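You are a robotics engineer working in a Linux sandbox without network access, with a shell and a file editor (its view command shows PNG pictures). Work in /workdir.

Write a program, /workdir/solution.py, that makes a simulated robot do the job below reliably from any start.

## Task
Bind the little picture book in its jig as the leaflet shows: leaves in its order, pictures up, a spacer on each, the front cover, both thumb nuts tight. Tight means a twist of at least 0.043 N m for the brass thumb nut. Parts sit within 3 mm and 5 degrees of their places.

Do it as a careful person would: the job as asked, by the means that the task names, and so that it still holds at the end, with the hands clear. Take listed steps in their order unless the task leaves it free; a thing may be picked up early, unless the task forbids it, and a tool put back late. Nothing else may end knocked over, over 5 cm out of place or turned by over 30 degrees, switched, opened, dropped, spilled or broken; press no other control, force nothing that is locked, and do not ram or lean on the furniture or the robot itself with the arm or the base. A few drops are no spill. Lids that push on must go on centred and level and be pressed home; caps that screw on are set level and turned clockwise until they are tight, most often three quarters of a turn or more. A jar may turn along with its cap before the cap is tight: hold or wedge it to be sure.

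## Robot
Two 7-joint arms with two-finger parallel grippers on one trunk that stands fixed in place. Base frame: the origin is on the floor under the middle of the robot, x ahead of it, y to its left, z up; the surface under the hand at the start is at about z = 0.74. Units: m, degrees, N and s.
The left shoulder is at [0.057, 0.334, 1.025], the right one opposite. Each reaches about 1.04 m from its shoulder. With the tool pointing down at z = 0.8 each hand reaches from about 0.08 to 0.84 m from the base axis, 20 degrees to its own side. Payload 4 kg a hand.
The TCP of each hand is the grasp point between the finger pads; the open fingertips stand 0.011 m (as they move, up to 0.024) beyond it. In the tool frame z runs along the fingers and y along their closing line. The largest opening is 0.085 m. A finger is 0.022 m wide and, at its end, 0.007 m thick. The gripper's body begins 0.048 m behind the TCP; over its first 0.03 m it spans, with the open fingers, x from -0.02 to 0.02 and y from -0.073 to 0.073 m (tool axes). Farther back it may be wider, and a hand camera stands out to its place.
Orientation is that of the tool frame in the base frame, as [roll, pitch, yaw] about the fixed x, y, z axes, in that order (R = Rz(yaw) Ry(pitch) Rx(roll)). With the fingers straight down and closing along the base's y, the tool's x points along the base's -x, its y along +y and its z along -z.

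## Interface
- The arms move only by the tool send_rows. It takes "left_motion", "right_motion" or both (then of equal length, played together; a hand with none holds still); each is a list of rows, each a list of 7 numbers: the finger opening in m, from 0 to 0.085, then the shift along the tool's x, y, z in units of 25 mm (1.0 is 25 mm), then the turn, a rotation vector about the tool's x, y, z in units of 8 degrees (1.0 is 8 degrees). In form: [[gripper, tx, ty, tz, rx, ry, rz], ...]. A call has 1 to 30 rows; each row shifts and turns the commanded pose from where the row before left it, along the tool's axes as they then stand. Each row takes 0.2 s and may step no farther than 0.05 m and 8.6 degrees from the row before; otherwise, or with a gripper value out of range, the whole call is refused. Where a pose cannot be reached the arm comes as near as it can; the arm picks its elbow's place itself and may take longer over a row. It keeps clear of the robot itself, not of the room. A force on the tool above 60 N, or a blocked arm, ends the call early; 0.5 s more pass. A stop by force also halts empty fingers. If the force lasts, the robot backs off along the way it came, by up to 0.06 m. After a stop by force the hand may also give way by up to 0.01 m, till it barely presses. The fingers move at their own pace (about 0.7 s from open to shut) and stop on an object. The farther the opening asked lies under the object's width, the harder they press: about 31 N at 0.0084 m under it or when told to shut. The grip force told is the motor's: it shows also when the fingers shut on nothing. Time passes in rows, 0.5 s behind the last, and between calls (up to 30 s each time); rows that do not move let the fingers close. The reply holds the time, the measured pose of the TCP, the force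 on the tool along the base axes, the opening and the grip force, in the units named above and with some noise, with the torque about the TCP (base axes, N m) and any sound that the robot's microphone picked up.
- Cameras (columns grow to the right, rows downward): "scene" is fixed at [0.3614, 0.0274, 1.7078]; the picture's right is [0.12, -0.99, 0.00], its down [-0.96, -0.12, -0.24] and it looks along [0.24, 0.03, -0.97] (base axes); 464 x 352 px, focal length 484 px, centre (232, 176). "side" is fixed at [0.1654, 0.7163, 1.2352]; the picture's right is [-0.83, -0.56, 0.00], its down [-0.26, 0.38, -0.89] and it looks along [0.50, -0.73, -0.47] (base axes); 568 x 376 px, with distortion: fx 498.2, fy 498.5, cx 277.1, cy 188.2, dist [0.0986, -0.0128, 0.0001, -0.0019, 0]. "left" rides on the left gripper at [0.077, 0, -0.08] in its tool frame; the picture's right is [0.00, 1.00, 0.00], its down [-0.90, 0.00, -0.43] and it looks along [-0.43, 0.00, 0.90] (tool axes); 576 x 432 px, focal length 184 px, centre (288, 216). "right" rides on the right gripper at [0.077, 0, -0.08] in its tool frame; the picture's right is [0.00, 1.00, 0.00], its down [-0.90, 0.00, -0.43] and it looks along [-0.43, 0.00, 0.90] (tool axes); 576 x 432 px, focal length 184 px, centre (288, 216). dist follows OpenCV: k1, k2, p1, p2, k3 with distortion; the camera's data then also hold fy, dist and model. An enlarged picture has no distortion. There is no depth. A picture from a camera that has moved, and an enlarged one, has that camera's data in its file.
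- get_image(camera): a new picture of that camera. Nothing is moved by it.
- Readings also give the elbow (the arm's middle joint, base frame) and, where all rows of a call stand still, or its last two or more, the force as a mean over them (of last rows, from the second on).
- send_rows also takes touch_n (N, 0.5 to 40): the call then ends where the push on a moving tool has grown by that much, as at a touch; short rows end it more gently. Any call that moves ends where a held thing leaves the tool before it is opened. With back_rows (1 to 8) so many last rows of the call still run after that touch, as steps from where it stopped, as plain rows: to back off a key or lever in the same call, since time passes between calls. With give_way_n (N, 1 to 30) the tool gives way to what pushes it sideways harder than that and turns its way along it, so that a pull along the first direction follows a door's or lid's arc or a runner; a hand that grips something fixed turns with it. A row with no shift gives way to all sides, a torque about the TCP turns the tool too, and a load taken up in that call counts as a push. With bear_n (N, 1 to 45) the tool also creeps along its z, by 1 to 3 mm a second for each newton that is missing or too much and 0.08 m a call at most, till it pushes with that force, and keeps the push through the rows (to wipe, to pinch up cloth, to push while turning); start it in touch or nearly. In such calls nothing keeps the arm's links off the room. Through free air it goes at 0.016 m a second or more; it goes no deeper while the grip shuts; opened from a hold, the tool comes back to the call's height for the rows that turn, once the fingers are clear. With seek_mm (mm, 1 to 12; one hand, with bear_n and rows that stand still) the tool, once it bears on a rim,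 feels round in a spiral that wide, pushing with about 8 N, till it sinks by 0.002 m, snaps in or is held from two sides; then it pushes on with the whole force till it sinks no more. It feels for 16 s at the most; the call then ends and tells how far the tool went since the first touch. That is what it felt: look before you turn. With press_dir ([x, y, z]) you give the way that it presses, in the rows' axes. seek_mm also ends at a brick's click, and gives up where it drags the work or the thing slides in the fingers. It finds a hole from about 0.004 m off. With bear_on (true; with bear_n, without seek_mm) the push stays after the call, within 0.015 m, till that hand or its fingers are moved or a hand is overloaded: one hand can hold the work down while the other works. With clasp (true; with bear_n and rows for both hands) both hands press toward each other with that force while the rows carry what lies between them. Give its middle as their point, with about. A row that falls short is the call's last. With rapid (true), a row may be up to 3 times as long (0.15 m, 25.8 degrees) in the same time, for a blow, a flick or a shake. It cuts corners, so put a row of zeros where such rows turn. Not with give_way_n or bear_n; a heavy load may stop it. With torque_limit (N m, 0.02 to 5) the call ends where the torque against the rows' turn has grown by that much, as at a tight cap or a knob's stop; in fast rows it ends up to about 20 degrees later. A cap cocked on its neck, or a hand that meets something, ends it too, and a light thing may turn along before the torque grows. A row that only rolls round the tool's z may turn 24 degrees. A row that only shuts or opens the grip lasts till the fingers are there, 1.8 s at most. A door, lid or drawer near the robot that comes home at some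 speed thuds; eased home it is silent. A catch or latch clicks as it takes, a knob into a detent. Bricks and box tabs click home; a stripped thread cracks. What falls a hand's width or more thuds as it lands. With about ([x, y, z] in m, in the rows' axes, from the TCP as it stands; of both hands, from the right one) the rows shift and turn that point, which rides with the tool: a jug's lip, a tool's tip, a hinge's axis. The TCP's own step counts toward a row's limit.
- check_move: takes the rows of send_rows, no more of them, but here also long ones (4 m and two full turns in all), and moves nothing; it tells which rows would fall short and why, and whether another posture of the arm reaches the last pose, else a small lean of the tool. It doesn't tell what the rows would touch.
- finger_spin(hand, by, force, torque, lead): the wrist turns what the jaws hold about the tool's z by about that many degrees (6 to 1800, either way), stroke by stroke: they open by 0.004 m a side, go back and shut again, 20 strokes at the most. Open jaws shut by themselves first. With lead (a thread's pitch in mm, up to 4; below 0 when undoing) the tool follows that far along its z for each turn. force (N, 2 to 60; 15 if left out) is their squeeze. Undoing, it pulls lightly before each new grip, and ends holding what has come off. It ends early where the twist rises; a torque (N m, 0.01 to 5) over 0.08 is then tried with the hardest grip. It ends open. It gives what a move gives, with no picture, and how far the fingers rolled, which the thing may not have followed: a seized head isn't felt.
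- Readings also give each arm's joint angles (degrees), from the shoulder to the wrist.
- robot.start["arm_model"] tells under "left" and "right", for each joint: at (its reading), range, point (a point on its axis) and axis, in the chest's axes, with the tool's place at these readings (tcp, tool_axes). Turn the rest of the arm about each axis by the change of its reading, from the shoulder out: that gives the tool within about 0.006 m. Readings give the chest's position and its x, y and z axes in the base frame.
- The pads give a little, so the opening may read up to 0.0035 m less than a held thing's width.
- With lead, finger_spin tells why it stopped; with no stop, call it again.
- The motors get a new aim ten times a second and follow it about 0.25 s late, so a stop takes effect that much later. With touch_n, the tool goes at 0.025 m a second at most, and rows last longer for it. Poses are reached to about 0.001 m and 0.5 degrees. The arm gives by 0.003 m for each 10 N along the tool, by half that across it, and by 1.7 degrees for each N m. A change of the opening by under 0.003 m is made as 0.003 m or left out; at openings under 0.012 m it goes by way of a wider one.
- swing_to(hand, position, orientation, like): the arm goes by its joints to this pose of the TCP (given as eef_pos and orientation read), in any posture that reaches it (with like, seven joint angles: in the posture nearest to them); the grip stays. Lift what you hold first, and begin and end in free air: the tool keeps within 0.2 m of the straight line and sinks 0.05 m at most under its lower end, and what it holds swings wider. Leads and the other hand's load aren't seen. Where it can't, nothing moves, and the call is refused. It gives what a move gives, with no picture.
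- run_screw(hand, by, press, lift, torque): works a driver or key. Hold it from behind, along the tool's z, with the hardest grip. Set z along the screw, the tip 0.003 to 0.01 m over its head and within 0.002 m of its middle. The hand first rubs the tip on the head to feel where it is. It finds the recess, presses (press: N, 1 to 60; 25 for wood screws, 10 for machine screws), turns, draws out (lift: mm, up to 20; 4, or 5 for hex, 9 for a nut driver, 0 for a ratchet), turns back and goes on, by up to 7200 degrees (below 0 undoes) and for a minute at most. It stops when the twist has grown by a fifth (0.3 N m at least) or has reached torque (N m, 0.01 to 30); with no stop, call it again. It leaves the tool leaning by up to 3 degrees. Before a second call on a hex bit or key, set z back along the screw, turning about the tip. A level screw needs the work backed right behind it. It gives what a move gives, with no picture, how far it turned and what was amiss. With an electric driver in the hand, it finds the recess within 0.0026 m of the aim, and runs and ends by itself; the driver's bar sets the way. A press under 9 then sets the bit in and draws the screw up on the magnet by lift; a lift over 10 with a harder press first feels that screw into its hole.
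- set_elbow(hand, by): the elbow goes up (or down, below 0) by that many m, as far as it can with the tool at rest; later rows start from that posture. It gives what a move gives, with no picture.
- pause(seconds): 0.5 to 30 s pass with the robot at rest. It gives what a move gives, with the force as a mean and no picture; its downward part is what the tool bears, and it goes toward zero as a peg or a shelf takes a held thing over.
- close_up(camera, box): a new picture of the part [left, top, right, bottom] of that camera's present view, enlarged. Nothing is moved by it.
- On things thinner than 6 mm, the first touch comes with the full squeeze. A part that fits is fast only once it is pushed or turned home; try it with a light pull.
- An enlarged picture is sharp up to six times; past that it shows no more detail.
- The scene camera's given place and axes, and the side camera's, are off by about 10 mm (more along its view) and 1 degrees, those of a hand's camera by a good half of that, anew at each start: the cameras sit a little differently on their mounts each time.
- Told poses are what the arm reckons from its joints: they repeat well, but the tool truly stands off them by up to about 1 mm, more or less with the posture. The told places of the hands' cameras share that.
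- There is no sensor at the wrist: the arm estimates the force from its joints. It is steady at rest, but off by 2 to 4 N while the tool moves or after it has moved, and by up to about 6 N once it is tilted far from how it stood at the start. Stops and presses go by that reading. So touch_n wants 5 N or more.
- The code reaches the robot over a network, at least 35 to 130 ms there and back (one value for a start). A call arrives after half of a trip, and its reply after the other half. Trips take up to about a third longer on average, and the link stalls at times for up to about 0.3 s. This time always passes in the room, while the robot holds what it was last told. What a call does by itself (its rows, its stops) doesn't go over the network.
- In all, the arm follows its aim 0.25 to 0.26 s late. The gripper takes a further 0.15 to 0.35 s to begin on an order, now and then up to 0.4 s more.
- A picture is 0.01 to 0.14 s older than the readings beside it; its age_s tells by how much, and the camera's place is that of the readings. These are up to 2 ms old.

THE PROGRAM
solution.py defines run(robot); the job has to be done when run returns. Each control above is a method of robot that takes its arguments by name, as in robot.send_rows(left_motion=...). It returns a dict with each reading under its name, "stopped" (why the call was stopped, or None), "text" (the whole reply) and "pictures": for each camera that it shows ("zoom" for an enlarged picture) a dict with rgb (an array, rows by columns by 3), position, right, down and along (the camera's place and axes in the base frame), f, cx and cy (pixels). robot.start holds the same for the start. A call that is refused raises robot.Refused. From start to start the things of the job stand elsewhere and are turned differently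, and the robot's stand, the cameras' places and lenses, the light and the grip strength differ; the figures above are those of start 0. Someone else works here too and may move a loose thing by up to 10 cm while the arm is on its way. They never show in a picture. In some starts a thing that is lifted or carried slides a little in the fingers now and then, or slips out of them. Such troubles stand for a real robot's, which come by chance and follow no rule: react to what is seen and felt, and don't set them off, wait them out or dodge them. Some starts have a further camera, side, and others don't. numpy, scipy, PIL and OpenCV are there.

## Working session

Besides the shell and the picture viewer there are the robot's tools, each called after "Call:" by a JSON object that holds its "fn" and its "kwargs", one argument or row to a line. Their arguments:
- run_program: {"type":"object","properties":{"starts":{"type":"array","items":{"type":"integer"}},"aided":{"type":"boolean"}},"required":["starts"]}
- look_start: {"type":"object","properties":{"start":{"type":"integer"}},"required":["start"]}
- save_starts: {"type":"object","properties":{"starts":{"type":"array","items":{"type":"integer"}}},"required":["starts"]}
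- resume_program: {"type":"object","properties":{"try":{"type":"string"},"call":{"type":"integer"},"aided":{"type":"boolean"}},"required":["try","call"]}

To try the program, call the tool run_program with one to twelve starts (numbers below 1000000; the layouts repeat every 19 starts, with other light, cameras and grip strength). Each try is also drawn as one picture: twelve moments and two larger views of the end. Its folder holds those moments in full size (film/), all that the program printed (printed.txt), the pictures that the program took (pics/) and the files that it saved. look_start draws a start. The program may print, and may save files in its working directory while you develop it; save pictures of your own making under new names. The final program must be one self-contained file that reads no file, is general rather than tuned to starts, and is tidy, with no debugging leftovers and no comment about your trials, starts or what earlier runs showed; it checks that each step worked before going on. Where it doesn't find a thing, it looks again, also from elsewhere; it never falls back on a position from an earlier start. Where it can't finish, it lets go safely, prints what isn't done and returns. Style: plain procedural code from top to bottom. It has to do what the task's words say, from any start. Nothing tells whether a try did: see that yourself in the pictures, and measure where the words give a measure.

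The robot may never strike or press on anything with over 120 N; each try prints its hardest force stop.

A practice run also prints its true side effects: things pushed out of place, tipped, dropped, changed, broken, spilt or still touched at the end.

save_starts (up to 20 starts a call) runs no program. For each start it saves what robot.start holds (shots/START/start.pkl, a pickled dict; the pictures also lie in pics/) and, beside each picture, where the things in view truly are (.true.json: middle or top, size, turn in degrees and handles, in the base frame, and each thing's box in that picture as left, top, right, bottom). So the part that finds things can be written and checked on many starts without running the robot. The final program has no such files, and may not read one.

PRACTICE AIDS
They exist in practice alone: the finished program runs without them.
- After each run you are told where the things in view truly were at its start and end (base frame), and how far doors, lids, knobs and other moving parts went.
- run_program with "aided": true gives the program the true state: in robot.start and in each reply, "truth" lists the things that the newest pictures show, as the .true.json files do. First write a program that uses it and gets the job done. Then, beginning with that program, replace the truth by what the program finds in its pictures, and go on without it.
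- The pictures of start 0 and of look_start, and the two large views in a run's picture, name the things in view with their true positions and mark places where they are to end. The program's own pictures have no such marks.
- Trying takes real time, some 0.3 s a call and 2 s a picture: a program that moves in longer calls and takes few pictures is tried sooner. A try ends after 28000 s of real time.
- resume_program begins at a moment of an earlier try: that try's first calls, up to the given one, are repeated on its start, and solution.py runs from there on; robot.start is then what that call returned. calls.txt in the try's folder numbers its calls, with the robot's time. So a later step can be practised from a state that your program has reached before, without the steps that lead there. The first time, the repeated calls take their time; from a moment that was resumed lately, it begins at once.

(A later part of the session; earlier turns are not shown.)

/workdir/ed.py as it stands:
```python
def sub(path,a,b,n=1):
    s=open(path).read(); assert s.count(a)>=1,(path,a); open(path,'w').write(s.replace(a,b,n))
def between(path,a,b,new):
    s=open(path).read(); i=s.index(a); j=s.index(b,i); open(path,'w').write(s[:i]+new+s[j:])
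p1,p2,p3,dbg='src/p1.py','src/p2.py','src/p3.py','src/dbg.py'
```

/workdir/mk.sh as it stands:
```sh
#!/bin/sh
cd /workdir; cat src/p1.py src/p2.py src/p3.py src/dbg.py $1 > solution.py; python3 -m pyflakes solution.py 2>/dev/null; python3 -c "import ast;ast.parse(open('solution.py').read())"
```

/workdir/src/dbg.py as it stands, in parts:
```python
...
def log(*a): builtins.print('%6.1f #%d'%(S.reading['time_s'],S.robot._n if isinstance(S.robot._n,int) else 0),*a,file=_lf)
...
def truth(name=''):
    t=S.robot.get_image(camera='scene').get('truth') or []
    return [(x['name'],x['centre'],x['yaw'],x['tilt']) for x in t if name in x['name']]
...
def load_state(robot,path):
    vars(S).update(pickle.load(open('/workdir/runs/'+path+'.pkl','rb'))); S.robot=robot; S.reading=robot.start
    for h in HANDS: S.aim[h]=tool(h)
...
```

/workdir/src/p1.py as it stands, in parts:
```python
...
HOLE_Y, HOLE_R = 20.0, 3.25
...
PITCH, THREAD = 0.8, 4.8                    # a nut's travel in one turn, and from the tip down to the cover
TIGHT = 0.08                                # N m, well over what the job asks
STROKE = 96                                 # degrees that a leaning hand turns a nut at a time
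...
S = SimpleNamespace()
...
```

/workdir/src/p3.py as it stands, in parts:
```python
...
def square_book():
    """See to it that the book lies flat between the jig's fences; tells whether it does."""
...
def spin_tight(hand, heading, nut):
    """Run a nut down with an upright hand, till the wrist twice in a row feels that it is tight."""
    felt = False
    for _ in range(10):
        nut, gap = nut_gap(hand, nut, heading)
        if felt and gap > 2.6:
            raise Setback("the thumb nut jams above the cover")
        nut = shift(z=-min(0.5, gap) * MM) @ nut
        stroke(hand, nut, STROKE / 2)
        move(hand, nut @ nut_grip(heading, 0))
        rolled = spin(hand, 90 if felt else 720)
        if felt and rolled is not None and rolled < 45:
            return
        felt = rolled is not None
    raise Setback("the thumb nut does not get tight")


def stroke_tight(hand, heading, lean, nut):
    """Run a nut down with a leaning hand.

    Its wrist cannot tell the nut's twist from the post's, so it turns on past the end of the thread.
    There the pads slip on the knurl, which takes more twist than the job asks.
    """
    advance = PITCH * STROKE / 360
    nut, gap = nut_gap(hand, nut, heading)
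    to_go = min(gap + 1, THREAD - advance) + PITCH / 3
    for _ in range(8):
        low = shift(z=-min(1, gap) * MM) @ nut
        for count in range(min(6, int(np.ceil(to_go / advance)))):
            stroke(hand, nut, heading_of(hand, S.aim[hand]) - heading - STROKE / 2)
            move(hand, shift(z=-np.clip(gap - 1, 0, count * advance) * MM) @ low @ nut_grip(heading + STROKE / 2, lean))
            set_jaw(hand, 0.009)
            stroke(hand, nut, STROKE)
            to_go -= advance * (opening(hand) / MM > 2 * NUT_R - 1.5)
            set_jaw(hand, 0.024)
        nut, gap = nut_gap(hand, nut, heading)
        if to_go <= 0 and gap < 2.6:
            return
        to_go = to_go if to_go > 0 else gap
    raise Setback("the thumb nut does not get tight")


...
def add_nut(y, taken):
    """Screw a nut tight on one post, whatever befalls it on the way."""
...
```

```bash
cd /workdir && grep -v "  mv " runs/031_start34/log.txt | cut -c1-290
```

```text
 781.5 #4 fit001 measure_jig jig q 0.94 n 224 (760.5 -13.1 761.2|-0.0 0.0 89.7) d (-1.0 -0.5 0.2|-0.0 0.0 -0.3)
 783.2 #7 fit002 fit_cover cover q 0.97 n 229 (760.3 -13.7 779.3|-0.6 2.1 84.3) d (-0.6 0.2 0.1|-0.6 2.1 -5.4) jig: (-0.6 0.2 18.1|-0.6 2.1 -5.4)
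 803.3 #21 fit003 measure_jig jig q 1.00 n 238 (760.5 -13.0 761.3|-0.0 -0.0 89.7) d (0.1 -0.0 0.1|-0.0 -0.0 0.0)
 805.1 #24 fit004 fit_cover cover q 0.97 n 231 (760.9 -12.3 778.6|-0.3 0.4 89.1) d (0.6 -0.4 -0.6|-0.3 0.4 -0.6) jig: (0.6 -0.4 17.4|-0.3 0.4 -0.6)
 805.1 #24 True
 805.1 #27 TRUTH [('brass thumb nut', [0.592, -0.13, 0.746], -169.0, 0), ('brass thumb nut', [0.781, -0.014, 0.79], 179.0, 0)] [('front cover', [0.76, -0.06, 0.782], -91.0, 0), ('back cover', [0.76, -0.06, 0.775], -91.0, 0)] [('binding jig', [0.76, -0.06, 0.751], -90.0, 0)]
 805.1 #27 PLAN nut ('right', 30, 18, [45, 0, 90, -45, 135, -90])
 808.4 #30 fit005 pick_nut nut q 0.94 n 68 (591.7 -129.7 740.0|0.0 0.0 0.0) d (-0.1 0.7 0.0|0.0 -0.0 0.0)
 814.9 #36 fit006 in_hand nut q 0.95 n 24 (591.0 -129.2 760.5|-0.0 0.2 0.1) d (0.4 -0.0 0.0|0.0 -0.0 -0.0)
 818.2 #39 fit007 in_hand nut q 0.83 n 21 (737.5 -24.7 804.6|-0.2 0.0 33.3) d (-0.1 -0.1 0.0|0.0 -0.0 -0.0) jig: (-11.9 22.9 43.3|-0.2 0.0 -56.4)
 818.2 #40 fit008 measure_jig jig q 1.00 n 132 (760.3 -13.3 761.0|0.0 -0.0 89.6) d (-0.3 0.2 -0.2|0.0 -0.0 -0.0)
 818.2 #41 TIP [0.4 0.  0. ] z 790.57
 823.1 #44 NUTZ (736.0 -12.9 791.2|0.1 0.1 33.2)
 825.1 #47 fit009 in_hand nut q 0.67 n 17 (737.1 -24.0 803.9|-0.3 -0.1 33.2) d (-0.1 0.1 0.0|0.0 -0.0 0.0) jig: (-10.9 23.2 42.9|-0.3 -0.1 -56.4)
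 825.1 #48 fit010 measure_jig jig q 1.00 n 130 (760.1 -13.1 760.8|0.0 -0.0 89.7) d (0.2 0.2 -0.2|0.0 -0.0 0.0)
 825.1 #49 TIP [0.7 0.2 0. ] z 791.21
 830.3 #53 NUTZ (739.9 -10.4 791.0|-0.2 -0.2 33.2)
 830.3 #54 fit011 fit_cover cover q 0.51 n 55 (761.0 -12.6 778.5|1.0 0.1 88.8) d (0.5 -0.8 -0.4|1.0 0.1 -0.9) jig: (0.5 -0.8 17.6|1.0 0.1 -0.9)
 831.6 #56 fit012 fit_cover cover q 0.52 n 56 (761.1 -12.6 778.9|1.1 -0.1 88.9) d (0.4 -0.9 0.0|1.1 -0.1 -0.8) jig: (0.4 -0.9 18.0|1.1 -0.1 -0.8)
 833.4 #59 fit013 in_hand nut q 0.71 n 18 (737.2 -24.7 803.8|-0.3 -0.1 33.2) d (0.0 -0.1 0.0|0.0 -0.0 -0.0) jig: (-11.8 22.9 43.0|-0.3 -0.1 -56.5)
 833.4 #60 fit014 measure_jig jig q 1.00 n 132 (760.4 -13.2 760.8|0.0 -0.0 89.6) d (-0.2 -0.3 -0.1|0.0 -0.0 -0.0)
 833.4 #61 TIP [ 0.6 -0.1  0. ] z 790.13
 838.2 #64 NUTZ (736.6 -12.6 791.2|-0.3 -0.1 33.1)
 839.8 #67 fit015 in_hand nut q 0.71 n 18 (737.3 -24.1 805.7|0.1 0.2 33.2) d (-0.0 -0.1 0.0|0.0 -0.0 -0.0) jig: (-11.0 23.1 44.9|0.1 0.2 -56.5)
 839.8 #68 fit016 measure_jig jig q 1.00 n 132 (760.3 -13.0 760.9|-0.0 -0.0 89.6) d (0.2 0.1 0.1|-0.0 -0.0 0.0)
 839.8 #69 TIP [ 0.8 -0.2  0. ] z 789.41
 844.5 #72 NUTZ (740.9 -13.0 788.7|0.1 0.1 33.1)
 844.5 #73 fit017 fit_cover cover q 0.51 n 55 (760.7 -12.8 778.5|0.9 0.5 89.0) d (0.3 -0.5 -0.4|0.9 0.5 -0.6) jig: (0.3 -0.5 17.6|0.9 0.5 -0.6)
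 845.8 #75 fit018 fit_cover cover q 0.53 n 57 (760.5 -10.5 782.8|-1.0 -0.9 89.1) d (2.6 -0.3 4.0|-1.0 -0.9 -0.5) jig: (2.6 -0.3 22.0|-1.0 -0.9 -0.5)
 848.5 #77 NUTZ (740.7 -12.5 791.8|0.1 0.1 33.1)
 854.9 #83 TRUTH [('brass thumb nut', [0.741, -0.012, 0.798], 127.0, 2), ('brass thumb nut', [0.781, -0.012, 0.794], 178.0, 2)] [('front cover', [0.76, -0.058, 0.784], -91.0, 2), ('back cover', [0.761, -0.058, 0.777], -91.0, 2)] [('binding jig', [0.76, -0.06, 0.751], -90.0, 0)]
 858.1 #86 fit019 measure_jig jig q 1.00 n 238 (760.4 -13.1 761.3|-0.0 0.0 89.6) d (-0.0 -0.1 0.4|-0.0 0.0 0.0)
 859.8 #89 fit020 fit_cover cover q 0.98 n 245 (761.4 -11.0 782.2|-0.7 -1.3 88.9) d (2.1 -1.0 2.9|-0.7 -1.3 -0.7) jig: (2.1 -1.0 20.9|-0.7 -1.3 -0.7)
 880.1 #103 fit021 measure_jig jig q 1.00 n 238 (760.3 -13.1 761.3|-0.0 -0.0 89.7) d (-0.0 0.1 -0.1|-0.0 -0.0 0.0)
 881.9 #106 fit022 fit_cover cover q 0.96 n 228 (760.2 -13.7 779.1|-0.3 0.2 89.3) d (-0.7 0.1 -0.2|-0.3 0.2 -0.3) jig: (-0.7 0.1 17.8|-0.3 0.2 -0.3)
 881.9 #106 True
 881.9 #109 TRUTH [('brass thumb nut', [0.74, -0.014, 0.795], 128.0, 0), ('brass thumb nut', [0.78, -0.014, 0.79], 179.0, 0)] [('front cover', [0.76, -0.061, 0.782], -91.0, 0), ('back cover', [0.76, -0.061, 0.775], -90.0, 0)] [('binding jig', [0.76, -0.06, 0.751], -90.0, 0)]
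```

```bash
cd /workdir && sed -i 's/gap > 2.6/gap > SEATED/; s/gap < 2.6/gap < SEATED/' src/p3.py && python3 - <<'EOF'
exec(open('/workdir/ed.py').read())
sub(p1,'TIGHT = 0.08 ','SEATED = 3.2                                # the most that a nut on the cover can seem to be above it\nTIGHT = 0.08 ')
EOF
cat > src/e15.py <<'EOF'

def T3(): log('TRUTH',truth('nut'),truth('cover'),truth('jig'))
_stk=stroke
def stroke(hand,nut,deg):
    _stk(hand,nut,deg)
    if S.jaw[hand]<.012: log('TR',truth('nut'),truth('back cover'))
def run(robot):
    load_state(robot,STATE)
    add_nut(-HOLE_Y,[]); T3()
    add_nut(HOLE_Y,[-HOLE_Y]); T3()
    log(square_book()); T3()
STATE='024_start34/s9'
EOF
./mk.sh src/e15.py
```

```text
(no output)
```

Call:
{"fn": "resume_program", "kwargs": {
  "try": "runs/024_start34",
  "call": 376,
  "aided": true
}}

```text
start 34: the program ran to its end; ended at 1135 s after 500 calls; force stops 0; side effects: none; picture: runs/032_start34/film.png
truly, at the start (base frame, m): blue picture leaf middle [0.678, 0.085, 0.756], turned -11.0 degrees; card spacer middle [0.651, -0.002, 0.755], turned -88.0 degrees; pink picture leaf middle [0.754, -0.284, 0.756], turned 10.0 degrees; card spacer middle [0.653, -0.046, 0.755], turned -88.0 degrees; green picture leaf middle [0.71, 0.242, 0.756], turned -11.0 degrees; card spacer middle [0.654, -0.09, 0.755], turned -88.0 degrees; yellow picture leaf middle [0.694, 0.164, 0.756], turned -11.0 degrees; card spacer middle [0.656, -0.134, 0.755], turned -88.0 degrees; front cover middle [0.74, -0.205, 0.756], turned 10.0 degrees; brass thumb nut middle [0.592, -0.13, 0.746], turned -169.0 degrees; brass thumb nut middle [0.638, -0.241, 0.746], turned 115.0 degrees; long leaf rest middle [0.694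, 0.164, 0.747], turned -101.0 degrees; spacer rest middle [0.653, -0.068, 0.747], turned -88.0 degrees; blue tape gun middle [0.579, 0.439, 0.769], turned 10.0 degrees
truly, at the end (base frame, m): blue picture leaf middle [0.758, -0.062, 0.764], turned -89.0 degrees; card spacer middle [0.758, -0.016, 0.769], turned -89.0 degrees; pink picture leaf middle [0.758, -0.062, 0.769], turned -89.0 degrees; card spacer middle [0.759, -0.015, 0.774], turned -90.0 degrees; green picture leaf middle [0.758, -0.062, 0.773], turned -90.0 degrees; card spacer middle [0.758, -0.015, 0.765], turned -89.0 degrees; yellow picture leaf middle [0.758, -0.062, 0.777], turned -90.0 degrees; card spacer middle [0.759, -0.015, 0.778], turned -89.0 degrees; front cover middle [0.758, -0.062, 0.782], turned -90.0 degrees; brass thumb nut middle [0.738, -0.015, 0.79], turned -137.0 degrees; brass thumb nut middle [0.778, -0.015, 0.79], turned 180.0 degrees; back cover middle [0.758, -0.062, 0.775], turned -90.0 degrees; binding jig middle [0.759, -0.061, 0.751], turned -90.0 degrees; spacer rest middle [0.653, -0.068, 0.747], turned -88.0 degrees; short leaf rest middle [0.747, -0.244, 0.747], turned -80.0 degrees; binding leaflet middle [0.933, -0.022, 0.873], turned -90.0 degrees
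truly, parts that move: brown carton right bottom flap turns from 90 (shut) to 0 (open) degrees: -0 at the start, -0 to -0 on the way, -0 at the end; brown carton back bottom flap turns from 90 (shut) to 0 (open) degrees: 0 at the start, 0 to 0 on the way, 0 at the end; brown carton right wall turns from 90 (shut) to 0 (open) degrees: 2 at the start, 2 to 2 on the way, 2 at the end; brown carton back wall turns from 90 (shut) to 0 (open) degrees: 178 at the start, 178 to 178 on the way, 178 at the end
```

```bash
cd /workdir && grep  "TR\|NUT\|PRINT\|fit_cover\|stopped in" runs/032_start34/log.txt | sed "s/'brass thumb nut', //g; s/'back cover', //g" | cut -c1-200
```

```text
 415.0 #7 fit002 fit_cover cover q 1.00 n 230 (759.1 -11.8 778.7|-0.3 0.5 89.9) d (1.0 0.6 -0.5|-0.3 0.5 -0.1) jig: (1.0 0.6 17.5|-0.3 0.5 -0.1)
 435.0 #25   mv r 10 (774.1 -15.2 820.7|180.0 -27.1 68.1) err [ 0.9  -0.2   7.06] F [-0.8, -0.7, 1.8] w 0.0137 19.3 {'touch_n': 6} stopped in row 10 (right hand): the force on the tool changed by as m
 435.0 #25 NUTZ (776.1 -10.3 791.3|0.0 -0.2 68.0)
 442.3 #34 NUTZ (779.5 -12.8 789.0|0.0 0.2 68.0)
 446.2 #37 TR [([0.592, -0.13, 0.746], -169.0, 0), ([0.779, -0.014, 0.795], 82.0, 1)] [([0.759, -0.061, 0.775], -90.0, 0)]
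 454.9 #44 NUT gap 5.79
 465.0 #49 NUT gap 5.19
 471.9 #55 TR [([0.592, -0.13, 0.746], -169.0, 0), ([0.779, -0.013, 0.795], -14.0, 1)] [([0.759, -0.06, 0.775], -90.0, 1)]
 483.6 #62 TR [([0.592, -0.13, 0.746], -169.0, 0), ([0.779, -0.014, 0.796], -101.0, 2)] [([0.759, -0.06, 0.775], -90.0, 2)]
 496.2 #69 TR [([0.592, -0.13, 0.746], -169.0, 0), ([0.779, -0.014, 0.795], 162.0, 1)] [([0.759, -0.061, 0.775], -90.0, 1)]
 508.8 #76 TR [([0.592, -0.13, 0.746], -169.0, 0), ([0.778, -0.014, 0.796], 70.0, 2)] [([0.759, -0.061, 0.776], -90.0, 2)]
 520.2 #83 TR [([0.592, -0.13, 0.746], -169.0, 0), ([0.779, -0.013, 0.794], -26.0, 0)] [([0.759, -0.06, 0.775], -90.0, 0)]
 532.1 #90 TR [([0.592, -0.13, 0.746], -169.0, 0), ([0.779, -0.014, 0.794], -122.0, 0)] [([0.759, -0.061, 0.775], -90.0, 0)]
 539.4 #95 NUT gap 4.21
 547.1 #101 TR [([0.592, -0.13, 0.746], -169.0, 0), ([0.78, -0.014, 0.794], 144.0, 0)] [([0.759, -0.061, 0.775], -90.0, 0)]
 558.8 #108 TR [([0.592, -0.13, 0.746], -169.0, 0), ([0.779, -0.014, 0.794], 46.0, 1)] [([0.759, -0.061, 0.775], -90.0, 1)]
 570.6 #115 TR [([0.592, -0.13, 0.746], -169.0, 0), ([0.78, -0.014, 0.795], -51.0, 1)] [([0.76, -0.061, 0.776], -90.0, 1)]
 582.6 #122 TR [([0.592, -0.13, 0.746], -169.0, 0), ([0.779, -0.014, 0.794], -143.0, 1)] [([0.759, -0.061, 0.775], -90.0, 1)]
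 594.5 #129 TR [([0.592, -0.13, 0.746], -169.0, 0), ([0.779, -0.013, 0.793], 118.0, 1)] [([0.76, -0.06, 0.775], -89.0, 1)]
 606.2 #136 TR [([0.592, -0.13, 0.746], -169.0, 0), ([0.779, -0.014, 0.793], 21.0, 0)] [([0.759, -0.061, 0.775], -90.0, 0)]
 612.7 #141 NUT gap 3.36
 619.6 #147 TR [([0.592, -0.13, 0.746], -169.0, 0), ([0.779, -0.014, 0.793], -73.0, 1)] [([0.759, -0.061, 0.775], -90.0, 1)]
 630.9 #154 TR [([0.592, -0.13, 0.746], -169.0, 0), ([0.779, -0.014, 0.792], -170.0, 0)] [([0.759, -0.061, 0.775], -90.0, 0)]
 642.7 #161 TR [([0.592, -0.13, 0.746], -169.0, 0), ([0.779, -0.014, 0.793], 93.0, 1)] [([0.759, -0.061, 0.775], -90.0, 1)]
 654.5 #168 TR [([0.592, -0.13, 0.746], -169.0, 0), ([0.779, -0.014, 0.793], 5.0, 1)] [([0.759, -0.061, 0.775], -90.0, 1)]
 666.4 #175 TR [([0.592, -0.13, 0.746], -169.0, 0), ([0.779, -0.014, 0.791], -91.0, 0)] [([0.759, -0.061, 0.775], -90.0, 0)]
 677.9 #182 TR [([0.592, -0.13, 0.746], -169.0, 0), ([0.779, -0.014, 0.791], 173.0, 0)] [([0.759, -0.061, 0.775], -90.0, 0)]
 684.4 #187 NUT gap 2.08
 691.5 #193 TR [([0.592, -0.13, 0.746], -169.0, 0), ([0.78, -0.014, 0.791], 79.0, 0)] [([0.76, -0.061, 0.775], -90.0, 0)]
 703.7 #200 TR [([0.592, -0.13, 0.746], -169.0, 0), ([0.78, -0.014, 0.791], -18.0, 0)] [([0.76, -0.061, 0.775], -90.0, 0)]
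 715.7 #207 TR [([0.592, -0.13, 0.746], -169.0, 0), ([0.78, -0.014, 0.79], -113.0, 0)] [([0.76, -0.061, 0.775], -90.0, 0)]
 727.9 #214 TR [([0.592, -0.13, 0.746], -169.0, 0), ([0.781, -0.015, 0.792], 178.0, 1)] [([0.76, -0.061, 0.775], -91.0, 1)]
 740.5 #221 TR [([0.592, -0.13, 0.746], -169.0, 0), ([0.781, -0.015, 0.79], 178.0, 0)] [([0.76, -0.061, 0.775], -91.0, 0)]
 747.0 #226 NUT gap 2.16
 749.1 #230 TRUTH [([0.592, -0.13, 0.746], -169.0, 0), ([0.781, -0.015, 0.79], 178.0, 0)] [('front cover', [0.758, -0.061, 0.782], -93.0, 0), ([0.76, -0.061, 0.775], -91.0, 0)] [('binding jig', [0.76,
 755.3 #236 fit016 fit_cover cover q 0.98 n 227 (760.0 -13.7 778.8|-0.5 0.2 87.3) d (-0.2 0.4 -0.5|-0.5 0.2 -2.4) jig: (-0.2 0.4 17.5|-0.5 0.2 -2.4)
 773.0 #253   mv r 10 (736.4 -16.6 820.5|-179.8 -17.8 78.0) err [0.12 0.62 6.56] F [-2.3, 0.2, 0.7] w 0.0132 20.0 {'touch_n': 6} stopped in row 9 (right hand): the force on the tool changed by as much
 773.0 #253 NUTZ (737.2 -12.6 791.0|-0.0 0.1 32.8)
 780.1 #262 NUTZ (740.5 -13.6 788.9|0.1 0.1 32.8)
 783.9 #265 TR [([0.74, -0.014, 0.795], 126.0, 0), ([0.78, -0.015, 0.79], 179.0, 0)] [([0.76, -0.061, 0.775], -91.0, 0)]
 792.6 #272 NUT gap 6.11
 803.0 #277 NUT gap 6.45
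 810.2 #283 TR [([0.74, -0.014, 0.795], 31.0, 0), ([0.78, -0.015, 0.79], 179.0, 0)] [([0.76, -0.061, 0.775], -90.0, 0)]
 821.8 #290 TR [([0.74, -0.014, 0.794], -65.0, 0), ([0.78, -0.015, 0.79], 179.0, 0)] [([0.759, -0.061, 0.775], -90.0, 0)]
 833.3 #297 TR [([0.74, -0.014, 0.794], -161.0, 0), ([0.78, -0.015, 0.79], 179.0, 0)] [([0.759, -0.062, 0.775], -90.0, 0)]
 845.2 #304 TR [([0.74, -0.015, 0.795], 102.0, 1), ([0.78, -0.015, 0.791], 179.0, 0)] [([0.759, -0.062, 0.775], -90.0, 0)]
 856.6 #311 TR [([0.74, -0.014, 0.794], 7.0, 0), ([0.78, -0.015, 0.79], 179.0, 0)] [([0.759, -0.062, 0.775], -90.0, 0)]
 868.9 #318 TR [([0.74, -0.015, 0.794], -89.0, 0), ([0.78, -0.015, 0.79], 179.0, 0)] [([0.759, -0.062, 0.775], -90.0, 0)]
 875.5 #323 NUT gap 5.26
 882.7 #329 TR [([0.739, -0.014, 0.794], 174.0, 2), ([0.779, -0.015, 0.792], 179.0, 2)] [([0.759, -0.062, 0.775], -90.0, 2)]
 894.4 #336 TR [([0.739, -0.014, 0.793], 80.0, 0), ([0.779, -0.015, 0.791], 179.0, 0)] [([0.759, -0.062, 0.775], -90.0, 0)]
 906.1 #343 TR [([0.739, -0.014, 0.793], -17.0, 1), ([0.779, -0.015, 0.791], 179.0, 1)] [([0.759, -0.062, 0.775], -90.0, 1)]
 917.8 #350 TR [([0.739, -0.014, 0.793], -114.0, 1), ([0.779, -0.015, 0.791], 179.0, 1)] [([0.759, -0.062, 0.775], -90.0, 1)]
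 929.4 #357 TR [([0.739, -0.014, 0.793], 153.0, 1), ([0.779, -0.015, 0.791], 179.0, 1)] [([0.759, -0.062, 0.775], -90.0, 1)]
 941.5 #364 TR [([0.739, -0.014, 0.792], 55.0, 2), ([0.779, -0.015, 0.792], 179.0, 2)] [([0.759, -0.062, 0.775], -90.0, 2)]
 948.2 #369 NUT gap 3.18
 955.4 #375 TR [([0.738, -0.015, 0.792], -41.0, 2), ([0.778, -0.015, 0.792], 179.0, 2)] [([0.758, -0.062, 0.776], -90.0, 2)]
 967.4 #382 TR [([0.738, -0.015, 0.792], -128.0, 1), ([0.778, -0.015, 0.791], 179.0, 1)] [([0.759, -0.062, 0.775], -90.0, 1)]
 979.2 #389 TR [([0.738, -0.015, 0.792], 134.0, 1), ([0.778, -0.015, 0.791], 179.0, 1)] [([0.758, -0.062, 0.775], -90.0, 1)]
 991.0 #396 TR [([0.738, -0.015, 0.792], 39.0, 1), ([0.778, -0.015, 0.792], 179.0, 1)] [([0.758, -0.062, 0.775], -90.0, 1)]
1002.8 #403 TR [([0.738, -0.015, 0.792], -55.0, 1), ([0.778, -0.015, 0.791], 179.0, 1)] [([0.759, -0.062, 0.775], -90.0, 1)]
1014.8 #410 TR [([0.738, -0.015, 0.791], -152.0, 1), ([0.778, -0.015, 0.791], 180.0, 1)] [([0.758, -0.062, 0.775], -90.0, 1)]
1021.6 #415 NUT gap 2.10
1028.5 #421 TR [([0.737, -0.015, 0.791], 114.0, 2), ([0.777, -0.015, 0.792], 180.0, 2)] [([0.758, -0.062, 0.775], -90.0, 2)]
1040.4 #428 TR [([0.737, -0.015, 0.791], 18.0, 2), ([0.777, -0.015, 0.792], 180.0, 2)] [([0.758, -0.062, 0.776], -90.0, 2)]
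1052.7 #435 TR [([0.738, -0.015, 0.791], -79.0, 1), ([0.778, -0.015, 0.791], 180.0, 1)] [([0.758, -0.062, 0.775], -90.0, 1)]
1064.2 #442 TR [([0.738, -0.015, 0.79], -137.0, 0), ([0.778, -0.015, 0.79], 179.0, 0)] [([0.759, -0.062, 0.775], -90.0, 0)]
1076.0 #449 TR [([0.738, -0.015, 0.79], -137.0, 0), ([0.778, -0.015, 0.79], 180.0, 0)] [([0.759, -0.062, 0.775], -90.0, 0)]
1082.7 #454 NUT gap 1.16
1084.0 #458 TRUTH [([0.738, -0.015, 0.79], -137.0, 0), ([0.778, -0.015, 0.79], 180.0, 0)] [('front cover', [0.756, -0.062, 0.782], -92.0, 0), ([0.759, -0.062, 0.775], -90.0, 0)] [('binding jig', [0.75
1089.5 #464 fit030 fit_cover cover q 0.93 n 215 (757.1 -14.3 778.8|-0.5 0.3 88.5) d (-0.3 1.8 -0.4|-0.5 0.3 -1.9) jig: (-0.3 1.8 17.6|-0.5 0.3 -1.9)
1102.0 #472   mv r 5 (759.2 -64.4 784.9|-180.0 -20.5 90.6) err [-0.26  0.87  3.7 ] F [-1.9, 0.0, 0.7] w 0.0561 17.9 {'touch_n': 6} stopped in row 5 (right hand): the force on the tool changed by as mu
1113.2 #481 fit032 fit_cover cover q 0.97 n 226 (757.8 -13.2 782.2|-0.3 -1.6 89.9) d (0.7 0.4 3.1|-0.3 -1.6 -0.5) jig: (0.7 0.4 21.1|-0.3 -1.6 -0.5)
1135.0 #498 fit034 fit_cover cover q 0.97 n 232 (758.6 -14.9 778.7|-0.2 0.3 89.9) d (-1.0 -0.5 -0.4|-0.2 0.3 -0.6) jig: (-1.0 -0.5 17.6|-0.2 0.3 -0.6)
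1135.0 #501 TRUTH [([0.738, -0.015, 0.79], -137.0, 0), ([0.778, -0.015, 0.79], 180.0, 0)] [('front cover', [0.758, -0.062, 0.782], -90.0, 0), ([0.758, -0.062, 0.775], -90.0, 0)] [('binding jig', [0.75
```

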